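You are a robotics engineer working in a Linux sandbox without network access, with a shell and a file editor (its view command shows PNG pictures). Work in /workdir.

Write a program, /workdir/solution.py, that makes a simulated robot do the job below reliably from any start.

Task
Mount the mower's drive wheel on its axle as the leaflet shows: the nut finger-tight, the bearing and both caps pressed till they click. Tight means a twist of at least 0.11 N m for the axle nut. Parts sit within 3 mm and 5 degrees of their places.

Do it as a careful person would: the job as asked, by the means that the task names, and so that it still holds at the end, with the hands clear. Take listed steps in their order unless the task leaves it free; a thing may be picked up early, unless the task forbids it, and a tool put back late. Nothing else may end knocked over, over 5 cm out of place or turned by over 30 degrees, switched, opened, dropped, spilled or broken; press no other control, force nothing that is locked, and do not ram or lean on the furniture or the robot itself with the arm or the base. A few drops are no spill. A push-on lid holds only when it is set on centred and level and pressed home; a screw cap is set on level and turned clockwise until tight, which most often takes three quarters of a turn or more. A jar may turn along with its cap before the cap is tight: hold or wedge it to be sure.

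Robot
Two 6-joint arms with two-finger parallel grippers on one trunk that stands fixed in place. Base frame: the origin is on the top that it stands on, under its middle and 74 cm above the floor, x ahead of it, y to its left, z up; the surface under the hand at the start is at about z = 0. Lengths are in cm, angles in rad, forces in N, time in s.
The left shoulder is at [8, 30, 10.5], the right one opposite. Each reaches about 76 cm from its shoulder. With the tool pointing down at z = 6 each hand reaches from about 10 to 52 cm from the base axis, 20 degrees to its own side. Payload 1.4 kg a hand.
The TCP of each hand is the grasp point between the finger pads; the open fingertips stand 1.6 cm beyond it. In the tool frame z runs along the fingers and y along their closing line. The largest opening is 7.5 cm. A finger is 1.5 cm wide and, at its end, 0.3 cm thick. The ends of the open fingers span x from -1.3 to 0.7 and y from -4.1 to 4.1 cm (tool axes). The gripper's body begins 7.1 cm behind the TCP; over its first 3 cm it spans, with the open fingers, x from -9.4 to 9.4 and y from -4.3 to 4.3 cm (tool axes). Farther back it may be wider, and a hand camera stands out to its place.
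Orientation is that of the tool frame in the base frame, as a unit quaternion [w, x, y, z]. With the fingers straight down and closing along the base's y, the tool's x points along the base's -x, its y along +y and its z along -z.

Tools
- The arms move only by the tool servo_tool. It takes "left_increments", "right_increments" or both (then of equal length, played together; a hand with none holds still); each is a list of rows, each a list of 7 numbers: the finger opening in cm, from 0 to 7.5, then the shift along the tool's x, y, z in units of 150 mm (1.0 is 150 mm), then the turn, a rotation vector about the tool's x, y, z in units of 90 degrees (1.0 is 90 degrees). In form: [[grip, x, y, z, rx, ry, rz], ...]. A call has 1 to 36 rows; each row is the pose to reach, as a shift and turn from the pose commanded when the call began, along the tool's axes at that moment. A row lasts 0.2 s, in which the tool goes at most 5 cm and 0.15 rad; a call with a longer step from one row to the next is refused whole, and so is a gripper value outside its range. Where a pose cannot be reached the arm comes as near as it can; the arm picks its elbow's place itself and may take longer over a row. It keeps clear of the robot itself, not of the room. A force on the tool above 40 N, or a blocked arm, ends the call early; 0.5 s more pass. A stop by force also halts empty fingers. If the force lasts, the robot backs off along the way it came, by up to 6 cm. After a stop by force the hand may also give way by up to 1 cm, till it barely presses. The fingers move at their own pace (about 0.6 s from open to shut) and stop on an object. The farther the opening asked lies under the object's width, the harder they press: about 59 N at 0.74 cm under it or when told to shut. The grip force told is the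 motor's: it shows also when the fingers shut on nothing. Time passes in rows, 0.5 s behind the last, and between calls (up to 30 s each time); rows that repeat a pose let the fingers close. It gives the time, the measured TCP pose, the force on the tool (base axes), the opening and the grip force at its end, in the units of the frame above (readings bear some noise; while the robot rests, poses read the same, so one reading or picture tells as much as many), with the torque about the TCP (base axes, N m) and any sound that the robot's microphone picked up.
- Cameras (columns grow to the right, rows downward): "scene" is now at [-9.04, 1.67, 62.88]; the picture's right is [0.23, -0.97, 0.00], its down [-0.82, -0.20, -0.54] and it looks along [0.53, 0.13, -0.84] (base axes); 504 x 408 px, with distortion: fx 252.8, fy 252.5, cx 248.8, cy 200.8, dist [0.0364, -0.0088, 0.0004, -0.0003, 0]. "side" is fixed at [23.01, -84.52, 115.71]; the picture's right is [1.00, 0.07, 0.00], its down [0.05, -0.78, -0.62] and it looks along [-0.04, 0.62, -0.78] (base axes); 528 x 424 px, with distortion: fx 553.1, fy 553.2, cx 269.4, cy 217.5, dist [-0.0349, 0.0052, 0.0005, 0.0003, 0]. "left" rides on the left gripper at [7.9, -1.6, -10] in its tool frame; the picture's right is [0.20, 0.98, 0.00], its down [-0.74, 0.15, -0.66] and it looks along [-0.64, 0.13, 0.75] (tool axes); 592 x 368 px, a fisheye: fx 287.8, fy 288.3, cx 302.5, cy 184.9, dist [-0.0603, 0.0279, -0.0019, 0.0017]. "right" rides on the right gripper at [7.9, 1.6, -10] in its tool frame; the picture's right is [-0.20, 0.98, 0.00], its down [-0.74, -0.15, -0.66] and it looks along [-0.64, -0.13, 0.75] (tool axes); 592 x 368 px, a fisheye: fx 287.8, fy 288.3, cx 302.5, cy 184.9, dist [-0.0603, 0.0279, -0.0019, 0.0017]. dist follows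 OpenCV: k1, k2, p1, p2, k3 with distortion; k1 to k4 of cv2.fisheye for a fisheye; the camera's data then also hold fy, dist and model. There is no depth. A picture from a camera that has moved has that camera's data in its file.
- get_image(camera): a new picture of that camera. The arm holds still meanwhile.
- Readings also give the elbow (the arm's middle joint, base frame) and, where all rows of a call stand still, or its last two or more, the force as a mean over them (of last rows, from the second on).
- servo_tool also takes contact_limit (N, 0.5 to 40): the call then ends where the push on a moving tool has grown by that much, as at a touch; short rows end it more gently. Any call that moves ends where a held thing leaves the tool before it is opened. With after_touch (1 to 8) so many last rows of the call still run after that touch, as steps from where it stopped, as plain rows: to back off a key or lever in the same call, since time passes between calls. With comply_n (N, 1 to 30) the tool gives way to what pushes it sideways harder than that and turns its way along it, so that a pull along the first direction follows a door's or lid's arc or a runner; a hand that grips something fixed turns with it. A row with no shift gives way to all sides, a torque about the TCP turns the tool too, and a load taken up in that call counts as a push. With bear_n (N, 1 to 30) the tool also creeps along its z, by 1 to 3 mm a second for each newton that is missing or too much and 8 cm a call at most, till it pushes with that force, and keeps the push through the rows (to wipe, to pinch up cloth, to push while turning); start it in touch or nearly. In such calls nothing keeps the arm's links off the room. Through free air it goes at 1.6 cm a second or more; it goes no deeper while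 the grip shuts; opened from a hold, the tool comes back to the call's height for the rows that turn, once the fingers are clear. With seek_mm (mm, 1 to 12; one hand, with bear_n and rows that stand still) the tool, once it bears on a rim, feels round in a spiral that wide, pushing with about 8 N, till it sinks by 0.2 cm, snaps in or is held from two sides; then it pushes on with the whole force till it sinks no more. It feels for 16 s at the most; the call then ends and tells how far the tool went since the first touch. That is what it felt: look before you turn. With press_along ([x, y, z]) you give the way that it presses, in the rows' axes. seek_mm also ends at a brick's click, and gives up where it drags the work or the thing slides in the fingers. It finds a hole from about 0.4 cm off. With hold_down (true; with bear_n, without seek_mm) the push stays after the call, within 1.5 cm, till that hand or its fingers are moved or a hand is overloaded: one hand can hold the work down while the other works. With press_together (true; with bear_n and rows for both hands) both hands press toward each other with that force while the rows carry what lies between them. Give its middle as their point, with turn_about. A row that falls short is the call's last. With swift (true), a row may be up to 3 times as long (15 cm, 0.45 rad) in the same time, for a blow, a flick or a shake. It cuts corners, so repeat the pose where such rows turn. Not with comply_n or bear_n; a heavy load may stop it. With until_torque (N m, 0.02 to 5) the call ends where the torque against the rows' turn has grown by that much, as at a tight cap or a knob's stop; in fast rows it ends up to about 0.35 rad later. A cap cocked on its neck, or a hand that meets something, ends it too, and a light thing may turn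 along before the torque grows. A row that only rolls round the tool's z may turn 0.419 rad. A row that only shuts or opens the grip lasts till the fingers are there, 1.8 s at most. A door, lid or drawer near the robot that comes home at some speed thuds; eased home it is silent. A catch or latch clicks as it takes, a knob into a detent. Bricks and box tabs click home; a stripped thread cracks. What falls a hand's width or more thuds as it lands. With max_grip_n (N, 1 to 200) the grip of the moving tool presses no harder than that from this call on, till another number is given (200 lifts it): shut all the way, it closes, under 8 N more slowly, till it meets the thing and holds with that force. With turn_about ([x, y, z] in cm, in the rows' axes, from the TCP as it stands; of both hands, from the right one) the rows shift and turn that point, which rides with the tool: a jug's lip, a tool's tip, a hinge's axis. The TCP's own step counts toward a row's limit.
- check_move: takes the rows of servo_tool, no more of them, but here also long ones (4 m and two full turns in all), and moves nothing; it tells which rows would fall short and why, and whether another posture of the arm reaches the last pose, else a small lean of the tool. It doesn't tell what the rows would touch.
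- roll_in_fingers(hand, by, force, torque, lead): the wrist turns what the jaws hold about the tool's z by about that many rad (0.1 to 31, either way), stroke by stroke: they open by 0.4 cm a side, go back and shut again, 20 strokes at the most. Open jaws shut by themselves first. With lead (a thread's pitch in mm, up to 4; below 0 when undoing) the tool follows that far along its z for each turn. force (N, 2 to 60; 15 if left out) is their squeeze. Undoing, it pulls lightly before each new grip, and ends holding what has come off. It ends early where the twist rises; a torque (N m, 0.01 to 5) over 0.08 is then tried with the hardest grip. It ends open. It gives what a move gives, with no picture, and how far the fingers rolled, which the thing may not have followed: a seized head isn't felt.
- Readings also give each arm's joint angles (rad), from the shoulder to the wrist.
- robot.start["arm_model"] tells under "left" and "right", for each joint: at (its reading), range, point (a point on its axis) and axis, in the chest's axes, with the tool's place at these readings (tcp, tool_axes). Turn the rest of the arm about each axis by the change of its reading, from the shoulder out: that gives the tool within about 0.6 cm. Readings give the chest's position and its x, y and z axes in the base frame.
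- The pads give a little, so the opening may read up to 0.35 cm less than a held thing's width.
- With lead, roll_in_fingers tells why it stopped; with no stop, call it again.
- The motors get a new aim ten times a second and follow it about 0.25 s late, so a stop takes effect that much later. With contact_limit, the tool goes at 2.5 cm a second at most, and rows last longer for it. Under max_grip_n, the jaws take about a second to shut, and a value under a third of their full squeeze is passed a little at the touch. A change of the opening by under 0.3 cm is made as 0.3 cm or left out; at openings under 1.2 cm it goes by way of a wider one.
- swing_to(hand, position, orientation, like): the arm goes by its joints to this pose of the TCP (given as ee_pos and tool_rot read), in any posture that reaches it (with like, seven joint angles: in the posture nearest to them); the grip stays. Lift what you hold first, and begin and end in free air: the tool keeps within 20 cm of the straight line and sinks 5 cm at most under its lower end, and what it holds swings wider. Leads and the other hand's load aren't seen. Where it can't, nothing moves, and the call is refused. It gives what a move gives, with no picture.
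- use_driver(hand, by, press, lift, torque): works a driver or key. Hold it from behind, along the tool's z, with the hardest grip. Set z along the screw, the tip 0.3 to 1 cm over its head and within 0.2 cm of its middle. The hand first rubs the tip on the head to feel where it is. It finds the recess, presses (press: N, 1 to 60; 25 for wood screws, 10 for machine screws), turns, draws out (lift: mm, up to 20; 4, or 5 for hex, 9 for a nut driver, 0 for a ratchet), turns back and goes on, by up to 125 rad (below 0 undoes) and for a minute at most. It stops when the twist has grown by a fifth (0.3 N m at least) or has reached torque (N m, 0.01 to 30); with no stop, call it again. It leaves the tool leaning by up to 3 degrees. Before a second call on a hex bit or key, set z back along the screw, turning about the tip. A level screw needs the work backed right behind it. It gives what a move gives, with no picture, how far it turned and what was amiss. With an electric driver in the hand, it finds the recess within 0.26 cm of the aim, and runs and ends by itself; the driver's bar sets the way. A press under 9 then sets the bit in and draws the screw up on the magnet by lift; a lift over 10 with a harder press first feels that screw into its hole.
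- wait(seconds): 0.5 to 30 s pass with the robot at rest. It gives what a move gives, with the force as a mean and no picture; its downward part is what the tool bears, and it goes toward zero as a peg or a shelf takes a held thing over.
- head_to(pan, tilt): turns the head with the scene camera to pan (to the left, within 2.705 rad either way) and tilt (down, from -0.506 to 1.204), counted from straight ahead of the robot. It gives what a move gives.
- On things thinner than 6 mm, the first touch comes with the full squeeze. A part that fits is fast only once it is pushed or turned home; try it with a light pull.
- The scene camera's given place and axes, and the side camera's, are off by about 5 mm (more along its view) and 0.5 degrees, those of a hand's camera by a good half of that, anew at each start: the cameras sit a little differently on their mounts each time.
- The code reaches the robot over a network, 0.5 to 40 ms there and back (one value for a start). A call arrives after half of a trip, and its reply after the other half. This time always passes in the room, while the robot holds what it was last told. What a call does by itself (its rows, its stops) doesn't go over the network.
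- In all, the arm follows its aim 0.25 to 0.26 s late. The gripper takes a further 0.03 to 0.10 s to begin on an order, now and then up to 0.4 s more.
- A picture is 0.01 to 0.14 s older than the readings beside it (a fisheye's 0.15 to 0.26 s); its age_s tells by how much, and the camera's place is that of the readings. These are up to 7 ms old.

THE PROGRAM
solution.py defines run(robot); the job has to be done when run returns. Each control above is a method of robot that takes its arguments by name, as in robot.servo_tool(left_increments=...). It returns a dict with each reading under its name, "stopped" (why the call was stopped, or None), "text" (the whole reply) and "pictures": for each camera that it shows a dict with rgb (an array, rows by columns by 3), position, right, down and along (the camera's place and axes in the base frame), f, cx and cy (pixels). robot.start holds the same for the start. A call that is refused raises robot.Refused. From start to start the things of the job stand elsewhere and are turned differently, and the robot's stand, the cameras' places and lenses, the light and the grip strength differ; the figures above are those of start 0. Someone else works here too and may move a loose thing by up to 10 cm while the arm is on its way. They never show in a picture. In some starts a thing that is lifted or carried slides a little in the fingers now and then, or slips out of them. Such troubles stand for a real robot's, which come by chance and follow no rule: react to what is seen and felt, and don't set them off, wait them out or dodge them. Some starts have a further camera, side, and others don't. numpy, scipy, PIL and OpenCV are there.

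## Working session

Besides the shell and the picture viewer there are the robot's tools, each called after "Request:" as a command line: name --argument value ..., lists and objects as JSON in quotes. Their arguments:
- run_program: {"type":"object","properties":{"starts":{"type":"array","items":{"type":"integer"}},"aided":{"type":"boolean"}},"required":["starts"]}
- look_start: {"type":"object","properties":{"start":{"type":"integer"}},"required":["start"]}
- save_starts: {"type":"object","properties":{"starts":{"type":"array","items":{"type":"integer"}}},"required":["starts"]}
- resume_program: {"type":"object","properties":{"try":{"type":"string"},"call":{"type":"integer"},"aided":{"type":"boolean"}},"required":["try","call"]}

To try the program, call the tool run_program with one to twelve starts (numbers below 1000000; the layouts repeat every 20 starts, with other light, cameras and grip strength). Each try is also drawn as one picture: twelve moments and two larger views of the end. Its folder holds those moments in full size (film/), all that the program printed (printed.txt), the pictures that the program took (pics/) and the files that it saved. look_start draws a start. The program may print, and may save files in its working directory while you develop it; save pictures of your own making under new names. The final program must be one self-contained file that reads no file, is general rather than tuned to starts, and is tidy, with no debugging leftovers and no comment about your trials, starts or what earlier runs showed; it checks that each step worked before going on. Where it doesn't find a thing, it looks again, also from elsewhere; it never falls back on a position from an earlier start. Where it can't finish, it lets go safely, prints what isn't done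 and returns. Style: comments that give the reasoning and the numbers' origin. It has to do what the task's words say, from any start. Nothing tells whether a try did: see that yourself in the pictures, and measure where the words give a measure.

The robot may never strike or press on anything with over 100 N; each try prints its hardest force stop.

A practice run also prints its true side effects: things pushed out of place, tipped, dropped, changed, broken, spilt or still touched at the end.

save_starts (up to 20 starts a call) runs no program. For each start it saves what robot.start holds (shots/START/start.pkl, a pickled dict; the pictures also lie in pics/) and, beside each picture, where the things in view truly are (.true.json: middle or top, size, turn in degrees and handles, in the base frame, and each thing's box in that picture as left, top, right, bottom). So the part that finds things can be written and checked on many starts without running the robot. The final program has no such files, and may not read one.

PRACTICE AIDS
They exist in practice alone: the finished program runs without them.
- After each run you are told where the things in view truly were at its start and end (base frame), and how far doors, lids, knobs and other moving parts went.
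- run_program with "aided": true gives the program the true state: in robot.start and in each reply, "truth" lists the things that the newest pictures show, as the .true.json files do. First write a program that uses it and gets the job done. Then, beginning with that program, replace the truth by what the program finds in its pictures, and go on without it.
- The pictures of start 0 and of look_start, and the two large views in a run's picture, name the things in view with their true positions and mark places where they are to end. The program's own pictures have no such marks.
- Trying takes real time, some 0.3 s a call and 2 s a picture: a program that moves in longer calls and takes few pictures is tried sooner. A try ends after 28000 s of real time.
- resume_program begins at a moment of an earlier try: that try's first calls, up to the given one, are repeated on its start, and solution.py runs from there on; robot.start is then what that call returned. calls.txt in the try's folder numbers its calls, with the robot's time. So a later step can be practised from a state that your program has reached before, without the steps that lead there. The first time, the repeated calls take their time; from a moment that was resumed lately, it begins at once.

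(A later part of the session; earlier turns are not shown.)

View /tmp/m0.png

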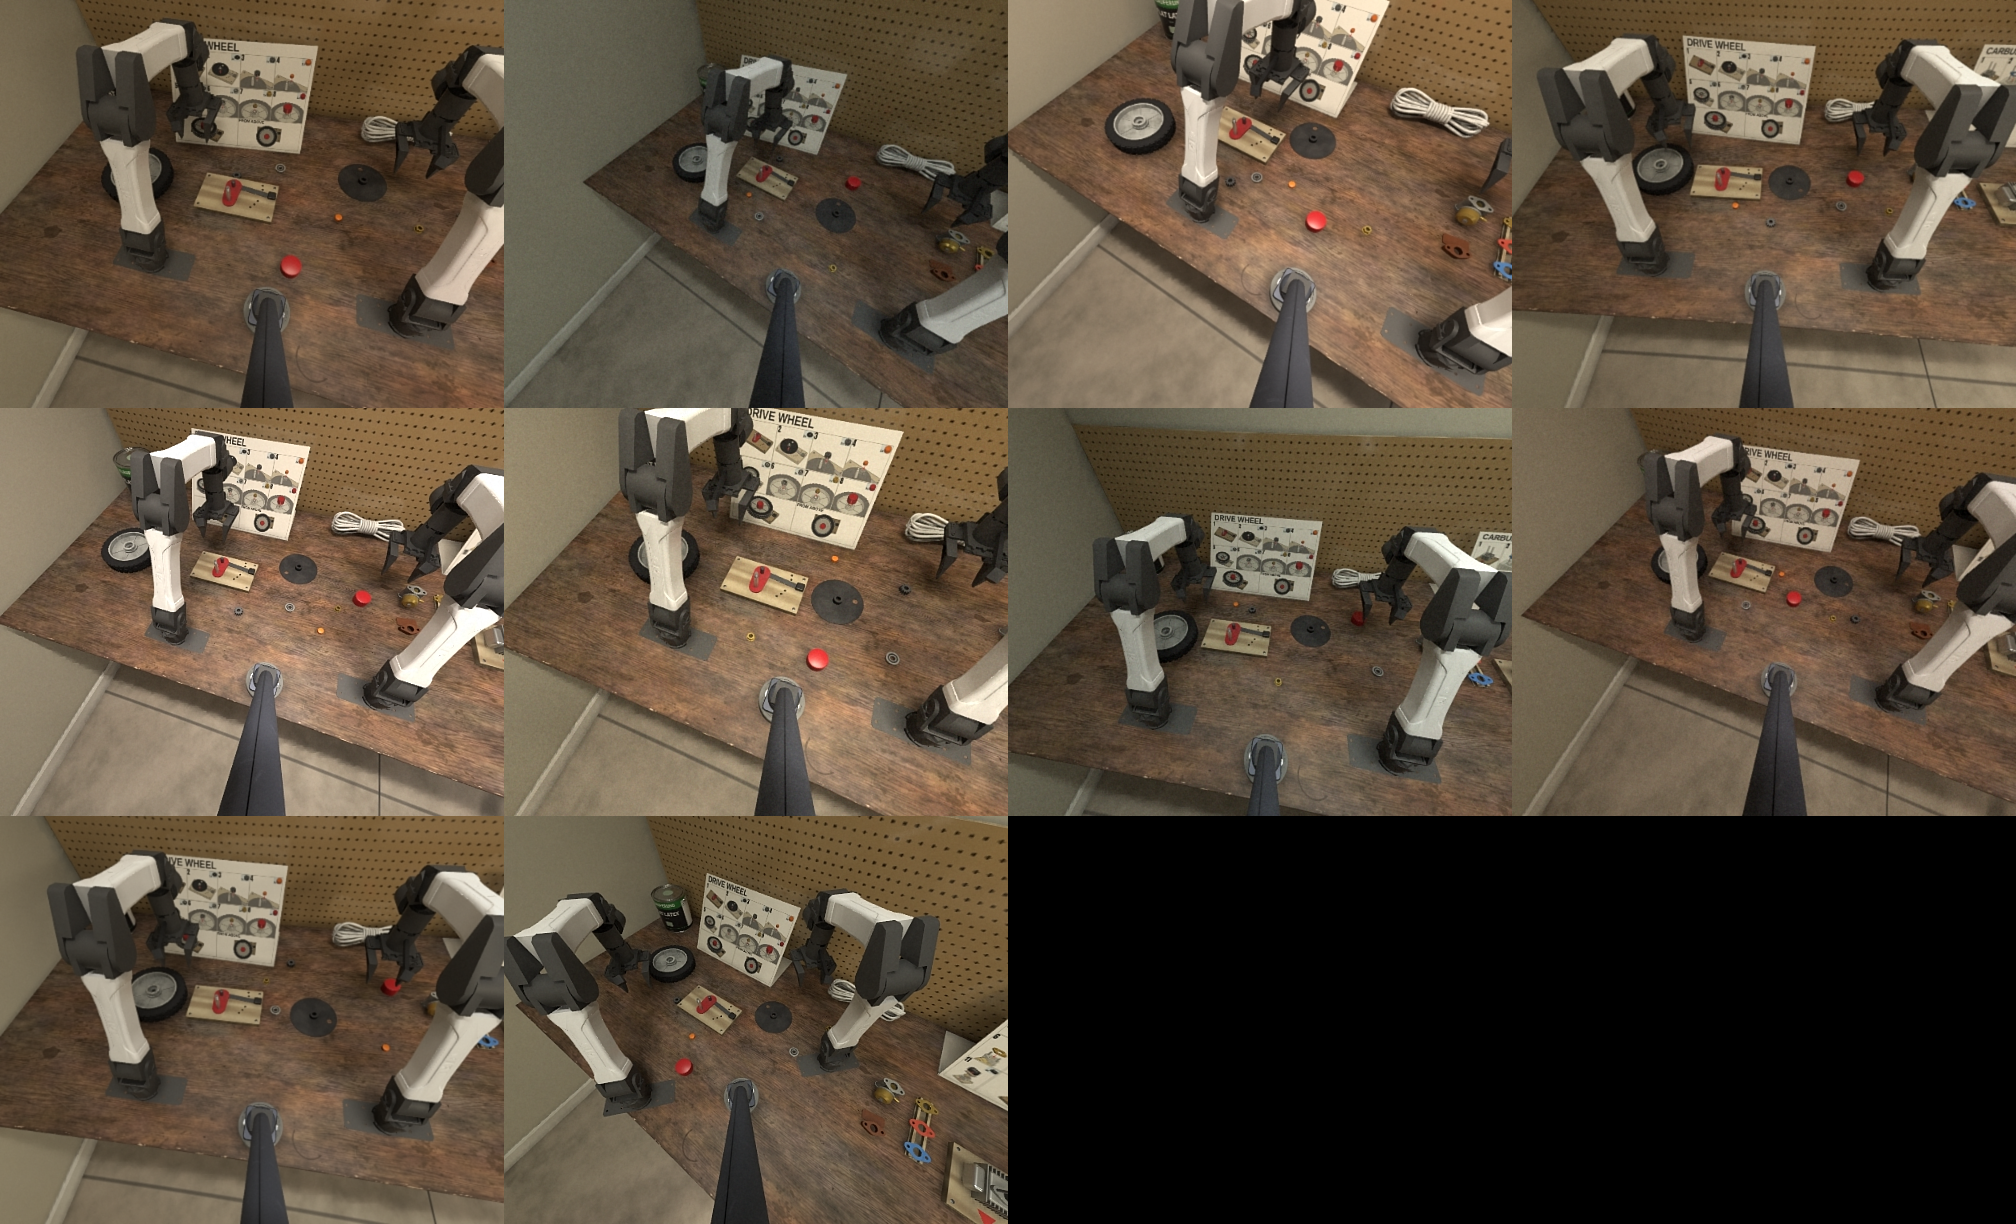

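View /tmp/m10.png

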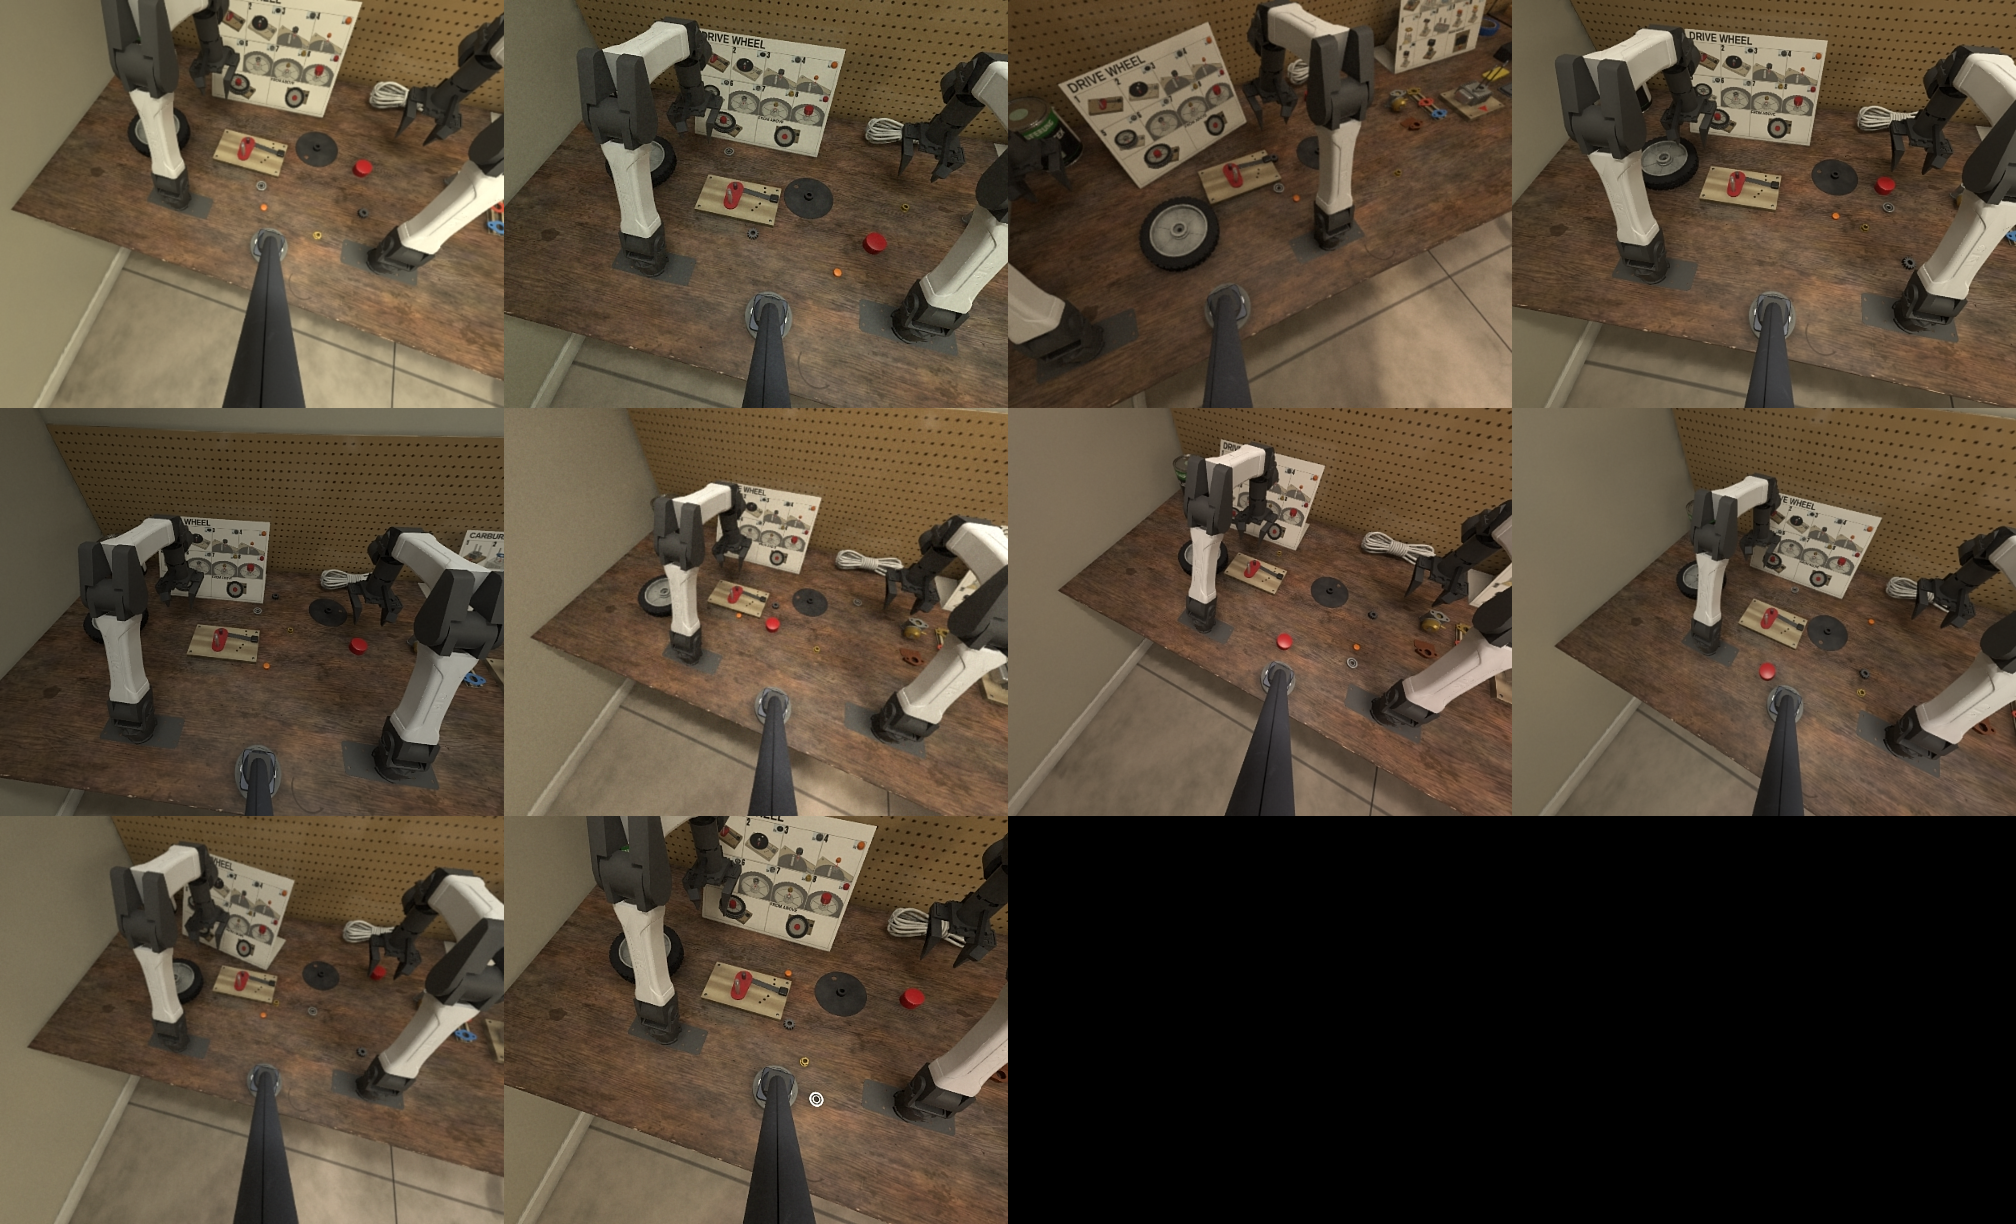

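```bash
cd /workdir; python3 -c "
import json,glob,pickle
names=['dust shield','pinion gear','drive wheel','pinion cap','wheel bearing','axle nut','hub cap','wheel leaflet']
allnames=set()
for s in range(20):
    T={}
    for f in glob.glob(f'shots/{s}/pics/*.true.json'):
        for t in json.load(open(f))['things']: T[t['name']]=t; allnames.add(t['name'])
    d=pickle.load(open(f'shots/{s}/start.pkl','rb'))
    print(s, list(d['pictures']), d['head pan, tilt'], d['pictures']['scene']['position'], d['pictures']['scene']['f'], d['pictures']['left']['f'],d['pictures']['left']['rgb'].shape, d['left_ee_pos'], d['right_ee_pos'])
    for n in names:
        if n in T: print('    ',n,T[n]['centre'],T[n]['size'],T[n]['yaw'],T[n]['tilt'])
print(allnames)
"
```

```text
0 ['scene', 'right', 'left', 'side'] [0.236, 1.0] [-9.04  1.67 62.88] 252.8 287.8 (368, 592, 3) [39.55, 29.59, 11.53] [39.83, -29.6, 12.05]
     dust shield [43.4, -21.3, 0.8] [14.3, 14.4, 1.6] -85.0 0
     pinion gear [36.3, 16.4, 0.7] [2.5, 2.6, 1.4] 13.0 0
     drive wheel [29.0, 44.9, 2.2] [19.8, 19.8, 4.4] -28.0 0
     pinion cap [28.9, -14.9, 0.5] [1.9, 1.9, 1.0] 43.0 0
     wheel bearing [42.4, 3.8, 0.6] [3.1, 3.1, 1.2] 32.0 0
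     axle nut [30.4, -35.9, 0.6] [2.0, 2.0, 1.2] 153.0 0
     hub cap [11.6, -3.9, 1.5] [5.0, 5.0, 2.9] 25.0 0
     wheel leaflet [57.9, 20.5, 13.3] [42.0, 19.3, 26.5] -84.0 0
1 ['scene', 'right', 'left', 'side'] [0.559, 1.03] [-10.09   3.69  62.67] 189.2 287.8 (368, 592, 3) [39.67, 29.55, 11.52] [39.74, -29.63, 12.05]
     dust shield [32.7, -5.4, 0.8] [14.3, 14.4, 1.6] -83.0 0
     pinion gear [45.9, 24.8, 0.7] [2.5, 2.6, 1.4] 4.0 0
     drive wheel [24.8, 53.2, 2.2] [19.8, 19.8, 4.4] 34.0 0
     pinion cap [23.0, 26.1, 0.5] [1.9, 1.9, 1.0] 138.0 0
     wheel bearing [16.9, 17.9, 0.6] [3.1, 3.1, 1.2] -138.0 0
     axle nut [13.7, -11.0, 0.6] [2.0, 2.0, 1.2] 89.0 0
     hub cap [48.9, -6.4, 1.5] [5.0, 5.0, 2.9] -66.0 0
     wheel leaflet [63.1, 34.1, 13.3] [42.0, 19.3, 26.5] -80.0 0
2 ['scene', 'right', 'left', 'side'] [0.55, 1.098] [-10.47   3.39  62.21] 252.9 287.8 (368, 592, 3) [39.65, 29.62, 11.5] [39.83, -29.64, 12.01]
     dust shield [43.3, 15.3, 0.8] [14.3, 14.4, 1.6] -74.0 0
     pinion gear [17.3, 28.4, 0.7] [2.5, 2.6, 1.4] 13.0 0
     drive wheel [19.1, 62.4, 2.2] [19.8, 19.8, 4.4] -138.0 0
     pinion cap [25.6, 13.2, 0.5] [1.9, 1.9, 1.0] -117.0 0
     wheel bearing [22.3, 22.8, 0.6] [3.1, 3.1, 1.2] -28.0 0
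     axle nut [23.7, -9.4, 0.6] [2.0, 2.0, 1.2] 6.0 0
     hub cap [18.4, 2.8, 1.5] [5.0, 5.0, 2.9] -144.0 0
     wheel leaflet [64.5, 33.9, 13.3] [42.0, 19.3, 26.5] -89.0 0
3 ['scene', 'right', 'left', 'side'] [0.063, 1.04] [-9.12  0.43 62.6 ] 224.4 287.8 (368, 592, 3) [39.6, 29.56, 11.57] [39.7, -29.61, 12.09]
     dust shield [35.9, -6.4, 0.8] [14.3, 14.4, 1.6] 139.0 0
     pinion gear [20.0, -0.7, 0.7] [2.5, 2.6, 1.4] 26.0 0
     drive wheel [37.2, 36.6, 2.2] [19.8, 19.8, 4.4] 100.0 0
     pinion cap [25.2, 10.6, 0.5] [1.9, 1.9, 1.0] 125.0 0
     wheel bearing [27.0, -22.4, 0.6] [3.1, 3.1, 1.2] -172.0 0
     axle nut [26.3, -36.9, 0.6] [2.0, 2.0, 1.2] 123.0 0
     hub cap [37.4, -27.9, 1.5] [5.0, 5.0, 2.9] 105.0 0
     wheel leaflet [64.4, 10.0, 13.3] [42.0, 19.3, 26.5] -95.0 0
4 ['scene', 'right', 'left', 'side'] [0.297, 1.08] [-9.68  1.94 62.33] 208.8 287.8 (368, 592, 3) [39.81, 29.6, 10.54] [39.73, -29.85, 12.04]
     dust shield [43.7, -1.6, 0.8] [14.3, 14.4, 1.6] 40.0 0
     pinion gear [19.5, 14.0, 0.7] [2.5, 2.6, 1.4] 169.0 0
     drive wheel [31.8, 61.1, 2.2] [19.8, 19.8, 4.4] -48.0 0
     pinion cap [20.7, -13.1, 0.5] [1.9, 1.9, 1.0] 139.0 0
     wheel bearing [25.9, -2.0, 0.6] [3.1, 3.1, 1.2] 148.0 0
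     axle nut [30.5, -17.5, 0.6] [2.0, 2.0, 1.2] -115.0 0
     hub cap [36.2, -24.4, 1.5] [5.0, 5.0, 2.9] -92.0 0
     wheel leaflet [65.8, 26.6, 13.3] [42.0, 19.3, 26.5] -89.0 0
5 ['scene', 'right', 'left', 'side'] [0.374, 1.091] [-9.91  2.38 62.25] 254.1 287.8 (368, 592, 3) [39.34, 29.59, 11.56] [39.74, -29.61, 12.07]
     dust shield [31.3, -6.4, 0.8] [14.3, 14.4, 1.6] -162.0 0
     pinion gear [41.5, -23.3, 0.7] [2.5, 2.6, 1.4] 51.0 0
     drive wheel [27.1, 45.3, 2.2] [19.8, 19.8, 4.4] 66.0 0
     pinion cap [45.3, -2.5, 0.5] [1.9, 1.9, 1.0] 154.0 0
     wheel bearing [19.6, -22.3, 0.6] [3.1, 3.1, 1.2] 59.0 0
     axle nut [12.5, 12.1, 0.6] [2.0, 2.0, 1.2] -138.0 0
     hub cap [12.4, -5.3, 1.5] [5.0, 5.0, 2.9] 59.0 0
     wheel leaflet [60.2, 13.8, 13.3] [42.0, 19.3, 26.5] -89.0 0
6 ['scene', 'right', 'left', 'side'] [0.15, 0.829] [-7.93  1.21 64.2 ] 218.1 287.8 (368, 592, 3) [39.54, 29.59, 11.5] [39.79, -29.54, 12.07]
     dust shield [41.5, -11.1, 0.8] [14.3, 14.4, 1.6] -157.0 0
     pinion gear [47.4, 11.3, 0.7] [2.5, 2.6, 1.4] -16.0 0
     drive wheel [30.3, 38.0, 2.2] [19.8, 19.8, 4.4] -166.0 0
     pinion cap [49.5, 18.4, 0.5] [1.9, 1.9, 1.0] -132.0 0
     wheel bearing [28.2, -31.2, 0.6] [3.1, 3.1, 1.2] -169.0 0
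     axle nut [20.1, -1.3, 0.6] [2.0, 2.0, 1.2] -131.0 0
     hub cap [48.8, -28.6, 1.5] [5.0, 5.0, 2.9] -95.0 0
     wheel leaflet [66.3, 10.2, 13.3] [42.0, 19.3, 26.5] -91.0 0
7 ['scene', 'right', 'left', 'side'] [0.33, 1.087] [-9.79  2.13 62.28] 202.4 287.8 (368, 592, 3) [39.61, 29.59, 11.49] [39.8, -29.57, 12.01]
     dust shield [41.7, -9.4, 0.8] [14.3, 14.4, 1.6] -178.0 0
     pinion gear [27.8, -18.7, 0.7] [2.5, 2.6, 1.4] 88.0 0
     drive wheel [29.7, 48.0, 2.2] [19.8, 19.8, 4.4] 3.0 0
     pinion cap [37.9, 9.9, 0.5] [1.9, 1.9, 1.0] 178.0 0
     wheel bearing [20.7, 17.8, 0.6] [3.1, 3.1, 1.2] -111.0 0
     axle nut [25.7, -11.7, 0.6] [2.0, 2.0, 1.2] 103.0 0
     hub cap [28.2, 2.7, 1.5] [5.0, 5.0, 2.9] 162.0 0
     wheel leaflet [62.8, 16.0, 13.3] [42.0, 19.3, 26.5] -85.0 0
8 ['scene', 'right', 'left', 'side'] [0.129, 0.991] [-8.85  0.92 62.94] 239.0 287.8 (368, 592, 3) [39.67, 29.56, 11.66] [39.6, -29.58, 12.23]
     dust shield [33.5, -13.2, 0.8] [14.3, 14.4, 1.6] 166.0 0
     pinion gear [54.6, -5.5, 0.7] [2.5, 2.6, 1.4] 16.0 0
     drive wheel [34.6, 37.3, 2.2] [19.8, 19.8, 4.4] 56.0 0
     pinion cap [25.1, -33.0, 0.5] [1.9, 1.9, 1.0] 144.0 0
     wheel bearing [33.7, -1.4, 0.6] [3.1, 3.1, 1.2] 179.0 0
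     axle nut [45.6, 2.5, 0.6] [2.0, 2.0, 1.2] -28.0 0
     hub cap [47.2, -37.8, 1.5] [5.0, 5.0, 2.9] -122.0 0
     wheel leaflet [63.5, 21.0, 13.3] [42.0, 19.3, 26.5] -93.0 0
9 ['scene', 'right', 'left', 'side'] [-0.187, 1.019] [-9.09 -1.3  62.73] 191.0 287.8 (368, 592, 3) [39.85, 29.55, 11.55] [30.51, -29.6, 12.64]
     dust shield [26.6, -16.3, 0.8] [14.3, 14.4, 1.6] -78.0 0
     pinion gear [40.4, 19.8, 0.7] [2.5, 2.6, 1.4] 141.0 0
     drive wheel [60.5, 22.1, 2.2] [19.8, 19.8, 4.4] 26.0 0
     pinion cap [23.4, 14.4, 0.5] [1.9, 1.9, 1.0] -80.0 0
     wheel bearing [11.0, -19.6, 0.6] [3.1, 3.1, 1.2] 51.0 0
     axle nut [17.5, -35.0, 0.6] [2.0, 2.0, 1.2] -149.0 0
     hub cap [12.3, 16.8, 1.5] [5.0, 5.0, 2.9] -40.0 0
     wheel leaflet [62.5, -10.5, 13.3] [42.0, 19.3, 26.5] -136.0 0
10 ['scene', 'right', 'left', 'side'] [0.312, 1.201] [-10.56   1.76  61.59] 212.2 287.8 (368, 592, 3) [39.36, 29.63, 11.6] [39.73, -29.7, 12.12]
     dust shield [37.5, -6.7, 0.8] [14.3, 14.4, 1.6] 58.0 0
     pinion gear [18.6, -24.1, 0.7] [2.5, 2.6, 1.4] 74.0 0
     drive wheel [26.9, 46.3, 2.2] [19.8, 19.8, 4.4] -77.0 0
     pinion cap [11.4, 4.5, 0.5] [1.9, 1.9, 1.0] 59.0 0
     wheel bearing [18.1, 7.2, 0.6] [3.1, 3.1, 1.2] -29.0 0
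     axle nut [8.0, -12.7, 0.6] [2.0, 2.0, 1.2] -72.0 0
     hub cap [33.3, -21.7, 1.5] [5.0, 5.0, 2.9] 78.0 0
     wheel leaflet [59.8, 15.5, 13.3] [42.0, 19.3, 26.5] -87.0 0
11 ['scene', 'right', 'left', 'side'] [0.236, 1.012] [-9.11  1.65 62.79] 259.5 287.8 (368, 592, 3) [39.6, 29.56, 11.85] [39.63, -29.56, 12.4]
     dust shield [34.7, -5.1, 0.8] [14.3, 14.4, 1.6] -37.0 0
     pinion gear [19.3, 7.9, 0.7] [2.5, 2.6, 1.4] 12.0 0
     drive wheel [34.6, 46.5, 2.2] [19.8, 19.8, 4.4] -20.0 0
     pinion cap [14.1, -14.6, 0.5] [1.9, 1.9, 1.0] -89.0 0
     wheel bearing [45.9, 22.1, 0.6] [3.1, 3.1, 1.2] 89.0 0
     axle nut [37.4, -31.9, 0.6] [2.0, 2.0, 1.2] 123.0 0
     hub cap [23.7, -23.1, 1.5] [5.0, 5.0, 2.9] 162.0 0
     wheel leaflet [60.9, 14.9, 13.3] [42.0, 19.3, 26.5] -91.0 0
12 ['scene', 'right', 'left', 'side'] [-0.403, 1.044] [-9.68 -2.7  62.57] 247.3 287.8 (368, 592, 3) [39.66, 29.56, 11.9] [39.67, -29.55, 12.46]
     dust shield [33.1, -43.4, 0.8] [14.3, 14.4, 1.6] 94.0 0
     pinion gear [36.2, -28.5, 0.7] [2.5, 2.6, 1.4] 23.0 0
     drive wheel [22.4, 5.1, 2.2] [19.8, 19.8, 4.4] -124.0 0
     pinion cap [20.0, -28.1, 0.5] [1.9, 1.9, 1.0] 73.0 0
     wheel bearing [25.1, -24.9, 0.6] [3.1, 3.1, 1.2] -153.0 0
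     axle nut [15.7, -60.9, 0.6] [2.0, 2.0, 1.2] -33.0 0
     hub cap [57.1, -54.0, 1.5] [5.0, 5.0, 2.9] -47.0 0
     wheel leaflet [57.6, -3.9, 13.3] [42.0, 19.3, 26.5] -71.0 0
13 ['scene', 'right', 'left', 'side'] [0.164, 0.991] [-8.89  1.18 62.94] 252.7 287.8 (368, 592, 3) [39.54, 29.58, 11.74] [39.76, -29.59, 12.1]
     dust shield [43.7, -13.4, 0.8] [14.3, 14.4, 1.6] -14.0 0
     pinion gear [18.5, -31.8, 0.7] [2.5, 2.6, 1.4] 161.0 0
     drive wheel [38.7, 39.6, 2.2] [19.8, 19.8, 4.4] -54.0 0
     pinion cap [29.0, -13.8, 0.5] [1.9, 1.9, 1.0] -7.0 0
     wheel bearing [34.4, -28.3, 0.6] [3.1, 3.1, 1.2] 41.0 0
     axle nut [26.8, -21.7, 0.6] [2.0, 2.0, 1.2] 68.0 0
     hub cap [41.6, -27.7, 1.5] [5.0, 5.0, 2.9] 107.0 0
     wheel leaflet [64.8, 16.5, 13.3] [42.0, 19.3, 26.5] -89.0 0
14 ['scene', 'right', 'left', 'side'] [0.124, 0.817] [-7.83  1.01 64.3 ] 222.8 287.8 (368, 592, 3) [39.72, 29.64, 11.53] [39.7, -29.62, 12.07]
     dust shield [53.5, -22.0, 0.8] [14.3, 14.4, 1.6] -170.0 0
     pinion gear [58.8, -1.7, 0.7] [2.5, 2.6, 1.4] 79.0 0
     drive wheel [38.7, 54.1, 2.2] [19.8, 19.8, 4.4] -130.0 0
     pinion cap [27.1, -0.3, 0.5] [1.9, 1.9, 1.0] -2.0 0
     wheel bearing [49.7, 4.7, 0.6] [3.1, 3.1, 1.2] -133.0 0
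     axle nut [42.1, -7.7, 0.6] [2.0, 2.0, 1.2] -148.0 0
     hub cap [37.7, -29.5, 1.5] [5.0, 5.0, 2.9] -163.0 0
     wheel leaflet [64.2, 24.0, 13.3] [42.0, 19.3, 26.5] -90.0 0
15 ['scene', 'right', 'left', 'side'] [0.347, 0.976] [-9.12  2.49 63.06] 189.9 287.8 (368, 592, 3) [39.66, 29.58, 11.53] [39.65, -29.64, 12.06]
     dust shield [42.4, -3.5, 0.8] [14.3, 14.4, 1.6] -8.0 0
     pinion gear [35.4, 9.0, 0.7] [2.5, 2.6, 1.4] 148.0 0
     drive wheel [24.6, 52.2, 2.2] [19.8, 19.8, 4.4] -22.0 0
     pinion cap [26.1, 21.0, 0.5] [1.9, 1.9, 1.0] 63.0 0
     wheel bearing [47.9, -21.3, 0.6] [3.1, 3.1, 1.2] -58.0 0
     axle nut [22.5, -9.4, 0.6] [2.0, 2.0, 1.2] -39.0 0
     hub cap [26.0, 7.6, 1.5] [5.0, 5.0, 2.9] 155.0 0
     wheel leaflet [65.9, 25.0, 13.3] [42.0, 19.3, 26.5] -90.0 0
16 ['scene', 'right', 'left', 'side'] [0.454, 1.073] [-10.01   2.92  62.38] 190.6 287.8 (368, 592, 3) [39.81, 29.62, 11.05] [39.69, -29.6, 12.09]
     dust shield [39.1, -5.2, 0.8] [14.3, 14.4, 1.6] -120.0 0
     pinion gear [35.7, -21.8, 0.7] [2.5, 2.6, 1.4] -75.0 0
     drive wheel [30.9, 46.9, 2.2] [19.8, 19.8, 4.4] 114.0 0
     pinion cap [21.3, -19.3, 0.5] [1.9, 1.9, 1.0] -153.0 0
     wheel bearing [15.4, -19.1, 0.6] [3.1, 3.1, 1.2] 173.0 0
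     axle nut [48.3, 20.0, 0.6] [2.0, 2.0, 1.2] 135.0 0
     hub cap [11.9, 2.6, 1.5] [5.0, 5.0, 2.9] -56.0 0
     wheel leaflet [62.7, 35.4, 13.3] [42.0, 19.3, 26.5] -90.0 0
17 ['scene', 'right', 'left', 'side'] [0.457, 0.991] [-9.53  3.19 62.94] 193.1 287.8 (368, 592, 3) [39.76, 29.58, 11.45] [39.68, -29.67, 12.04]
     dust shield [29.4, -4.9, 0.8] [14.3, 14.4, 1.6] 79.0 0
     pinion gear [19.9, -19.2, 0.7] [2.5, 2.6, 1.4] 142.0 0
     drive wheel [29.1, 49.4, 2.2] [19.8, 19.8, 4.4] -80.0 0
     pinion cap [40.4, -18.1, 0.5] [1.9, 1.9, 1.0] 10.0 0
     wheel bearing [41.9, 12.5, 0.6] [3.1, 3.1, 1.2] -81.0 0
     axle nut [13.9, -19.4, 0.6] [2.0, 2.0, 1.2] -114.0 0
     hub cap [6.5, 8.4, 1.5] [5.0, 5.0, 2.9] -158.0 0
     wheel leaflet [55.9, 15.0, 13.3] [42.0, 19.3, 26.5] -90.0 0
18 ['scene', 'right', 'left', 'side'] [0.243, 1.107] [-9.76  1.55 62.16] 196.3 287.8 (368, 592, 3) [39.61, 29.59, 11.54] [39.77, -29.66, 12.03]
     dust shield [45.5, -13.4, 0.8] [14.3, 14.4, 1.6] -61.0 0
     pinion gear [16.9, -28.4, 0.7] [2.5, 2.6, 1.4] -61.0 0
     drive wheel [28.0, 39.9, 2.2] [19.8, 19.8, 4.4] -106.0 0
     pinion cap [22.4, 4.9, 0.5] [1.9, 1.9, 1.0] -146.0 0
     wheel bearing [27.9, -11.8, 0.6] [3.1, 3.1, 1.2] -86.0 0
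     axle nut [28.6, 1.3, 0.6] [2.0, 2.0, 1.2] 90.0 0
     hub cap [50.5, -34.0, 1.5] [5.0, 5.0, 2.9] -178.0 0
     wheel leaflet [57.7, 25.8, 13.3] [42.0, 19.3, 26.5] -106.0 0
19 ['scene', 'right', 'left', 'side'] [0.304, 1.14] [-10.09   1.85  61.95] 250.2 287.8 (368, 592, 3) [39.54, 29.58, 11.49] [39.72, -29.6, 12.04]
     dust shield [31.2, -10.9, 0.8] [14.3, 14.4, 1.6] -60.0 0
     pinion gear [17.4, 0.5, 0.7] [2.5, 2.6, 1.4] 73.0 0
     drive wheel [26.4, 45.4, 2.2] [19.8, 19.8, 4.4] 130.0 0
     pinion cap [32.9, 4.7, 0.5] [1.9, 1.9, 1.0] 175.0 0
     wheel bearing [0.9, -9.8, 0.6] [3.1, 3.1, 1.2] 141.0 0
     axle nut [8.9, -5.5, 0.6] [2.0, 2.0, 1.2] -29.0 0
     hub cap [34.2, -29.0, 1.5] [5.0, 5.0, 2.9] -150.0 0
     wheel leaflet [54.7, 15.3, 13.3] [42.0, 19.3, 26.5] -92.0 0
{'hub cap', 'gasket stand', 'port gasket', 'paint can', 'insulator block', 'carburetor gasket', 'dust shield', 'axle nut', 'wheel bearing', 'carburetor leaflet', 'carburetor', 'drive wheel', 'hank of rope', 'wheel leaflet', 'pinion cap', 'pinion gear', 'spacer plate'}
```

Request:
look_start --start 3

```text
time_s: 0.0
left_ee_pos: [39.6, 29.56, 11.57]
left_tool_rot: [-0.01, 0.0, 1.0, -0.004]
left_force: [-1.3, -0.1, 0.0]
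left_torque: [0.0, -0.03, -0.01]
left_opening: 7.49
left_gripper_force: 0.0
left_joint angles: [0.007, 0.442, 0.0, 1.325, 1.395, 1.562, 0.007]
left_elbow: [19.31, 29.9, 34.41]
right_ee_pos: [39.7, -29.61, 12.09]
right_tool_rot: [-0.015, 0.002, 1.0, 0.002]
right_force: [0.8, 0.5, -0.5]
right_torque: [0.01, 0.0, -0.02]
right_opening: 7.49
right_gripper_force: 0.0
right_joint angles: [0.007, 0.457, 0.0, 1.283, 1.431, 1.566, 0.012]
right_elbow: [19.7, -29.91, 34.18]
chest position: [-0.01, -0.01, 10.5]
chest axes: [[1.0, 0.0, 0.0], [0.0, 1.0, 0.0], [0.0, 0.0, 1.0]]
head pan, tilt: [0.063, 1.04]
pictures: runs/002_start3/pics/000_scene.png, runs/002_start3/pics/000_right.png, runs/002_start3/pics/000_left.png, runs/002_start3/pics/000_side.png
```

```bash
cd /workdir; ls -R runs | head -30; python3 -c "
from PIL import Image
im=Image.open('shots/12/pics/000_scene.png').crop((40,10,260,200)).resize((1320,1140),Image.LANCZOS); im.save('/tmp/a.png')
"
```

```text
runs:
002_start3

runs/002_start3:
pics

runs/002_start3/pics:
000_left.json
000_left.png
000_right.json
000_right.png
000_scene.json
000_scene.png
000_side.json
000_side.png
```

View /tmp/a.png

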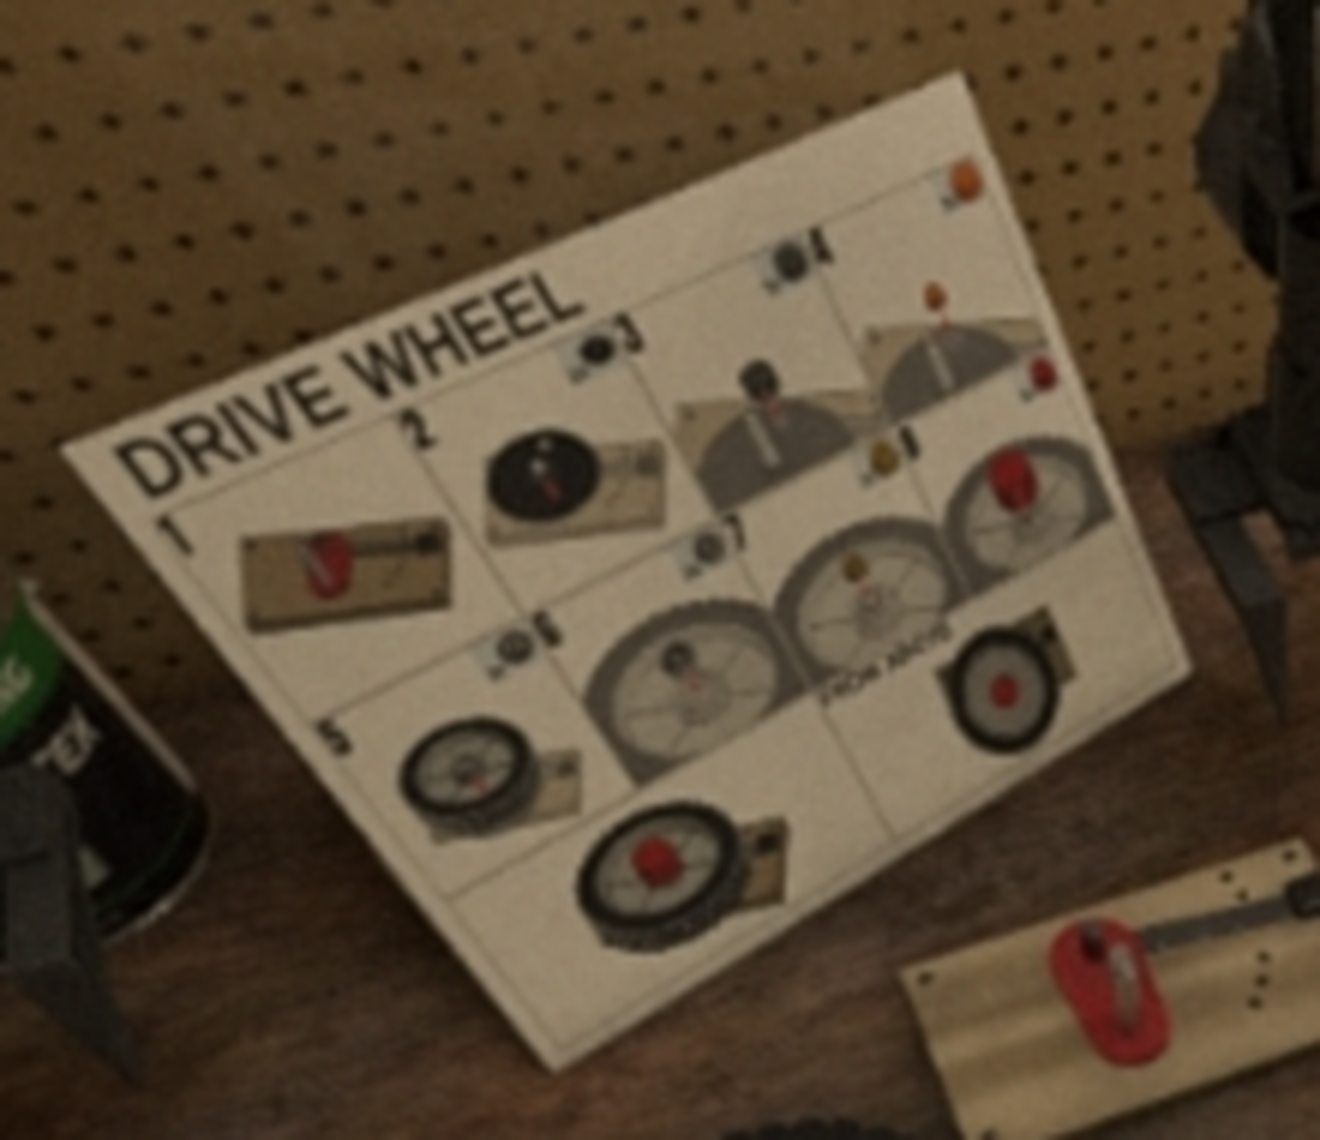

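```bash
mkdir -p /workdir/dev; cd /workdir; cat > dev/kin.py <<'EOF'
import numpy as np, cv2
from scipy.spatial.transform import Rotation as Rot
def rv(v): return cv2.Rodrigues(np.asarray(v,float))[0]
def logR(R): return Rot.from_matrix(R).as_rotvec()
def q2R(q): return Rot.from_quat([q[1],q[2],q[3],q[0]]).as_matrix()
def R2q(R):
    x,y,z,w=Rot.from_matrix(R).as_quat(); return [float(w),float(x),float(y),float(z)]
DOWN=np.diag([-1.,1,-1])
def down(yaw=0,lean=(0,0,0)): return rv(lean)@rv([0,0,yaw])@DOWN
class Chain:
    def __init__(s,start,hand):
        m=start['arm_model'][hand]; k=[0,1,3,4,5,6]
        c=np.array(start['chest position'])
        s.q0=np.array(m['at'])[k]; s.rng=np.array(m['range'])[k]
        s.pt=np.array(m['point'])[k]+c; s.ax=np.array(m['axis'])[k]; s.ax/=np.linalg.norm(s.ax,axis=1)[:,None]
        s.p0=np.array(m['tcp'])+c; s.R0=Rot.from_matrix(np.array(m['tool_axes']).T).as_matrix()
    def fk(s,q,full=False):
        R=np.eye(3); t=np.zeros(3); P=[];A=[]
        for i in range(6):
            P.append(R@s.pt[i]+t); A.append(R@s.ax[i])
            Ri=rv(s.ax[i]*(q[i]-s.q0[i])); t=R@(s.pt[i]-Ri@s.pt[i])+t; R=R@Ri
        p=R@s.p0+t
        if full: return p,R@s.R0,np.array(P),np.array(A)
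        return p,R@s.R0
    def ik(s,p,R,q=None,it=60):
        if q is None:
            q=s.q0.copy(); q[0]=np.arctan2(p[1]-s.pt[0][1],p[0]-s.pt[0][0])*s.ax[0][2]
        q=np.array(q,float)
        for _ in range(it):
            pp,RR,P,A=s.fk(q,True)
            e=np.r_[(p-pp),20*logR(R@RR.T)]
            if np.abs(e).max()<1e-3: break
            J=np.r_[np.cross(A,pp-P).T,20*A.T]
            d=np.linalg.solve(J.T@J+1.0*np.eye(6),J.T@e)
            q=np.clip(q+d*min(1,0.4/np.abs(d).max()),s.rng[:,0],s.rng[:,1])
        pp,RR=s.fk(q)
        return q,np.linalg.norm(p-pp),np.linalg.norm(logR(R@RR.T))
EOF
cat > /tmp/t.py <<'EOF'
import sys; sys.path.insert(0,'/workdir/dev')
from kin import *
import pickle
d=pickle.load(open('/workdir/shots/0/start.pkl','rb'))
c=Chain(d,'left')
print(c.fk(c.q0))
for yaw in (0,45,90,110):
  print('yaw',yaw)
  for z in (1,4,8,12,14,16,18,20,24):
    s=''
    for r in range(8,60,2):
        q,e,a=c.ik(np.array([6+r,30,z]),down(np.radians(yaw)))
        s+='#' if e<.05 and a<.005 else ('+' if a<.05 and e<.5 else '.')
    print(z,s)
EOF
python3 /tmp/t.py
```

```text
(array([39.55, 29.57, 11.51]), array([[-0.99974271, -0.00125889, -0.0226478 ],
       [-0.00114108,  0.99998576, -0.00521413],
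       [ 0.02265404, -0.00518694, -0.99972991]]))
yaw 0
1 ####################......
4 ###################.......
8 ##################........
12 ################..........
14 +##############...........
16 ..+##########.............
18 .....++#++................
20 ..........................
24 ..........................
yaw 45
1 #####################.....
4 ####################......
8 ###################.......
12 #################.........
14 .##############+..........
16 ..+##########+............
18 ......+##++...............
20 ..........................
24 ..........................
yaw 90
1 ######################+...
4 #####################.....
8 ####################......
12 .#################........
14 ..###############.........
16 ....###########...........
18 .......++#++..............
20 ..........................
24 ..........................
yaw 110
1 #######################...
4 ######################....
8 #####################.....
12 .+#################.......
14 ...###############........
16 .....###########..........
18 ........++#++.............
20 ..........................
24 ..........................
```

```bash
cd /workdir; cat > solution.py <<'EOF'
import sys, os
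import numpy as np
def run(robot):
    print(os.getcwd(), os.listdir('.'), sys.version, os.cpu_count())
    print([a for a in dir(robot) if not a.startswith('_')])
    r=robot.servo_tool(left_increments=[[7.5,0,0,-0.1,0,0,0]]*3)
    print(r['text']); print(r.keys()); print(r['pictures'].keys())
    r=robot.check_move(left_increments=[[7.5,0,0,-1,0,0,0]])
    print(r['text']); print(r.keys())
    r=robot.swing_to(hand='left',position=[30,30,14],orientation=[0,0,1,0])
    print(r['text']); print(r.keys())
    r=robot.wait(seconds=1); print(r['text'])
    r=robot.get_image(camera='left'); print(r['text']); print(r.keys())
    r=robot.head_to(pan=0.3,tilt=0.9); print(r['text']); print(r['pictures'].keys())
    r=robot.servo_tool(left_increments=[[0,0,0,0,0,0,0]]*3)
    print(r['text']); print(r['pictures'].keys())
    r=robot.get_image(camera='left'); 
    print(r.get('truth'))
EOF
```

```text
(no output)
```

Request:
run_program --starts '[3]' --aided true

```text
start 3: the program ran to its end; ended at 6 s after 8 calls; force stops 0; side effects: none; picture: runs/003_start3/film.png
truly, at the start (base frame, cm): dust shield middle [35.9, -6.4, 0.8], turned 139.0 degrees; pinion gear middle [20.0, -0.7, 0.7], turned 26.0 degrees; drive wheel middle [37.2, 36.6, 2.2], turned 100.0 degrees; pinion cap middle [25.2, 10.6, 0.5], turned 125.0 degrees; wheel bearing middle [27.0, -22.4, 0.6], turned -172.0 degrees; axle nut middle [26.3, -36.9, 0.6], turned 123.0 degrees; hub cap middle [37.4, -27.9, 1.5], turned 105.0 degrees; carburetor middle [40.7, -49.5, 2.6], turned -102.0 degrees; insulator block middle [30.7, -49.3, 0.7], turned -82.0 degrees; hank of rope middle [69.0, -33.0, 4.4], turned -84.0 degrees; wheel leaflet middle [64.4, 10.0, 13.3], turned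 -95.0 degrees; carburetor gasket middle [37.0, -60.0, 1.5], turned -90.0 degrees; spacer plate middle [43.5, -60.0, 1.6], turned -90.0 degrees; gasket stand middle [37.0, -60.0, 0.7], turned -90.0 degrees; port gasket middle [30.5, -60.0, 1.5], turned -90.0 degrees; paint can middle [66.0, 64.0, 7.9], turned -70.0 degrees
truly, at the end (base frame, cm): dust shield middle [35.9, -6.4, 0.8], turned 139.0 degrees; pinion gear middle [20.0, -0.7, 0.7], turned 26.0 degrees; drive wheel middle [37.2, 36.6, 2.2], turned 100.0 degrees; pinion cap middle [25.2, 10.6, 0.5], turned 125.0 degrees; wheel bearing middle [27.0, -22.4, 0.6], turned -172.0 degrees; axle nut middle [26.3, -36.9, 0.6], turned 123.0 degrees; hub cap middle [37.4, -27.9, 1.5], turned 105.0 degrees; carburetor middle [40.7, -49.5, 2.6], turned -102.0 degrees; insulator block middle [30.7, -49.3, 0.7], turned -82.0 degrees; hank of rope middle [69.0, -33.0, 4.4], turned -84.0 degrees; carburetor gasket middle [37.0, -60.0, 1.5], turned -90.0 degrees; spacer plate middle [43.5, -60.0, 1.6], turned -90.0 degrees; gasket stand middle [37.0, -60.0, 0.7], turned -90.0 degrees; port gasket middle [30.5, -60.0, 1.5], turned -90.0 degrees; wheel leaflet middle [64.4, 10.0, 13.3], turned -95.0 degrees
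, -29.6, 12.09]
right_tool_rot: [-0.015, 0.002, 1.0, 0.003]
right_force: [-0.2, -0.4, -0.6]
right_mean force: [-0.05, 0.16, -0.21]
right_torque: [0.0, 0.01, 0.01]
right_opening: 7.49
right_gripper_force: 0.0
right_joint angles: [0.007, 0.457, 0.0, 1.283, 1.431, 1.566, 0.012]
right_elbow: [19.7, -29.91, 34.18]
left joints allow a turn about the tool's z of: [2.094, -2.094]
chest position: [-0.01, -0.01, 10.5]
chest axes: [[1.0, 0.0, 0.0], [0.0, 1.0, 0.0], [0.0, 0.0, 1.0]]
head pan, tilt: [0.3, 0.901]
dict_keys([])
[{'name': 'dust shield', 'centre': [35.9, -6.4, 0.8], 'size': [14.3, 14.4, 1.6], 'yaw': 139.0, 'tilt': 0, 'foot_top_z': [0.0, 1.6]}, {'name': 'pinion gear', 'centre': [20.0, -0.7, 0.7], 'size': [2.5, 2.6, 1.4], 'yaw': 26.0, 'tilt': 0, 'foot_top_z': [0.0, 1.4]}, {'name': 'drive wheel', 'centre': [37.2, 36.6, 2.2], 'size': [19.8, 19.8, 4.4], 'yaw': 100.0, 'tilt': 0, 'foot_top_z': [0.0, 4.4]}, {'name': 'pinion cap', 'centre': [25.2, 10.6, 0.5], 'size': [1.9, 1.9, 1.0], 'yaw': 125.0, 'tilt': 0, 'foot_top_z': [0.0, 1.0]}, {'name': 'wheel bearing', 'centre': [27.0, -22.4, 0.6], 'size': [3.1, 3.1, 1.2], 'yaw': -172.0, 'tilt': 0, 'foot_top_z': [0.0, 1.2]}, {'name': 'axle nut', 'centre': [26.3, -36.9, 0.6], 'size': [2.0, 2.0, 1.2], 'yaw': 123.0, 'tilt': 0, 'foot_top_z': [0.0, 1.2]}, {'name': 'hub cap', 'centre': [37.4, -27.9, 1.5], 'size': [5.0, 5.0, 2.9], 'yaw': 105.0, 'tilt': 0, 'foot_top_z': [0.0, 2.9]}, {'name': 'carburetor', 'centre': [40.7, -49.5, 2.6], 'size': [6.4, 7.5, 5.2], 'yaw': -102.0, 'tilt': 0, 'foot_top_z': [0.0, 5.2]}, {'name': 'insulator block', 'centre': [30.7, -49.3, 0.7], 'size': [6.0, 5.7, 1.4], 'yaw': -82.0, 'tilt': 0, 'foot_top_z': [0.0, 1.4]}, {'name': 'hank of rope', 'centre': [69.0, -33.0, 4.4], 'size': [26.7, 8.7, 8.9], 'yaw': -84.0, 'tilt': 0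, 'foot_top_z': [0.0, 8.9]}, {'name': 'carburetor gasket', 'centre': [37.0, -60.0, 1.5], 'size': [6.1, 3.5, 0.2], 'yaw': -90.0, 'tilt': 0, 'foot_top_z': [1.4, 1.6]}, {'name': 'spacer plate', 'centre': [43.5, -60.0, 1.6], 'size': [5.9, 3.3, 0.4], 'yaw': -90.0, 'tilt': 0, 'foot_top_z': [1.4, 1.8]}, {'name': 'gasket stand', 'centre': [37.0, -60.0, 0.7], 'size': [3.8, 17.0, 1.4], 'yaw': -90.0, 'tilt': 0, 'foot_top_z': [0.0, 1.4]}, {'name': 'port gasket', 'centre': [30.5, -60.0, 1.5], 'size': [6.1, 3.5, 0.2], 'yaw': -90.0, 'tilt': 0, 'foot_top_z': [1.4, 1.6]}, {'name': 'wheel leaflet', 'centre': [64.4, 10.0, 13.3], 'size': [42.0, 19.3, 26.5], 'yaw': -95.0, 'tilt': 0, 'foot_top_z': [0.0, 26.5]}]
```

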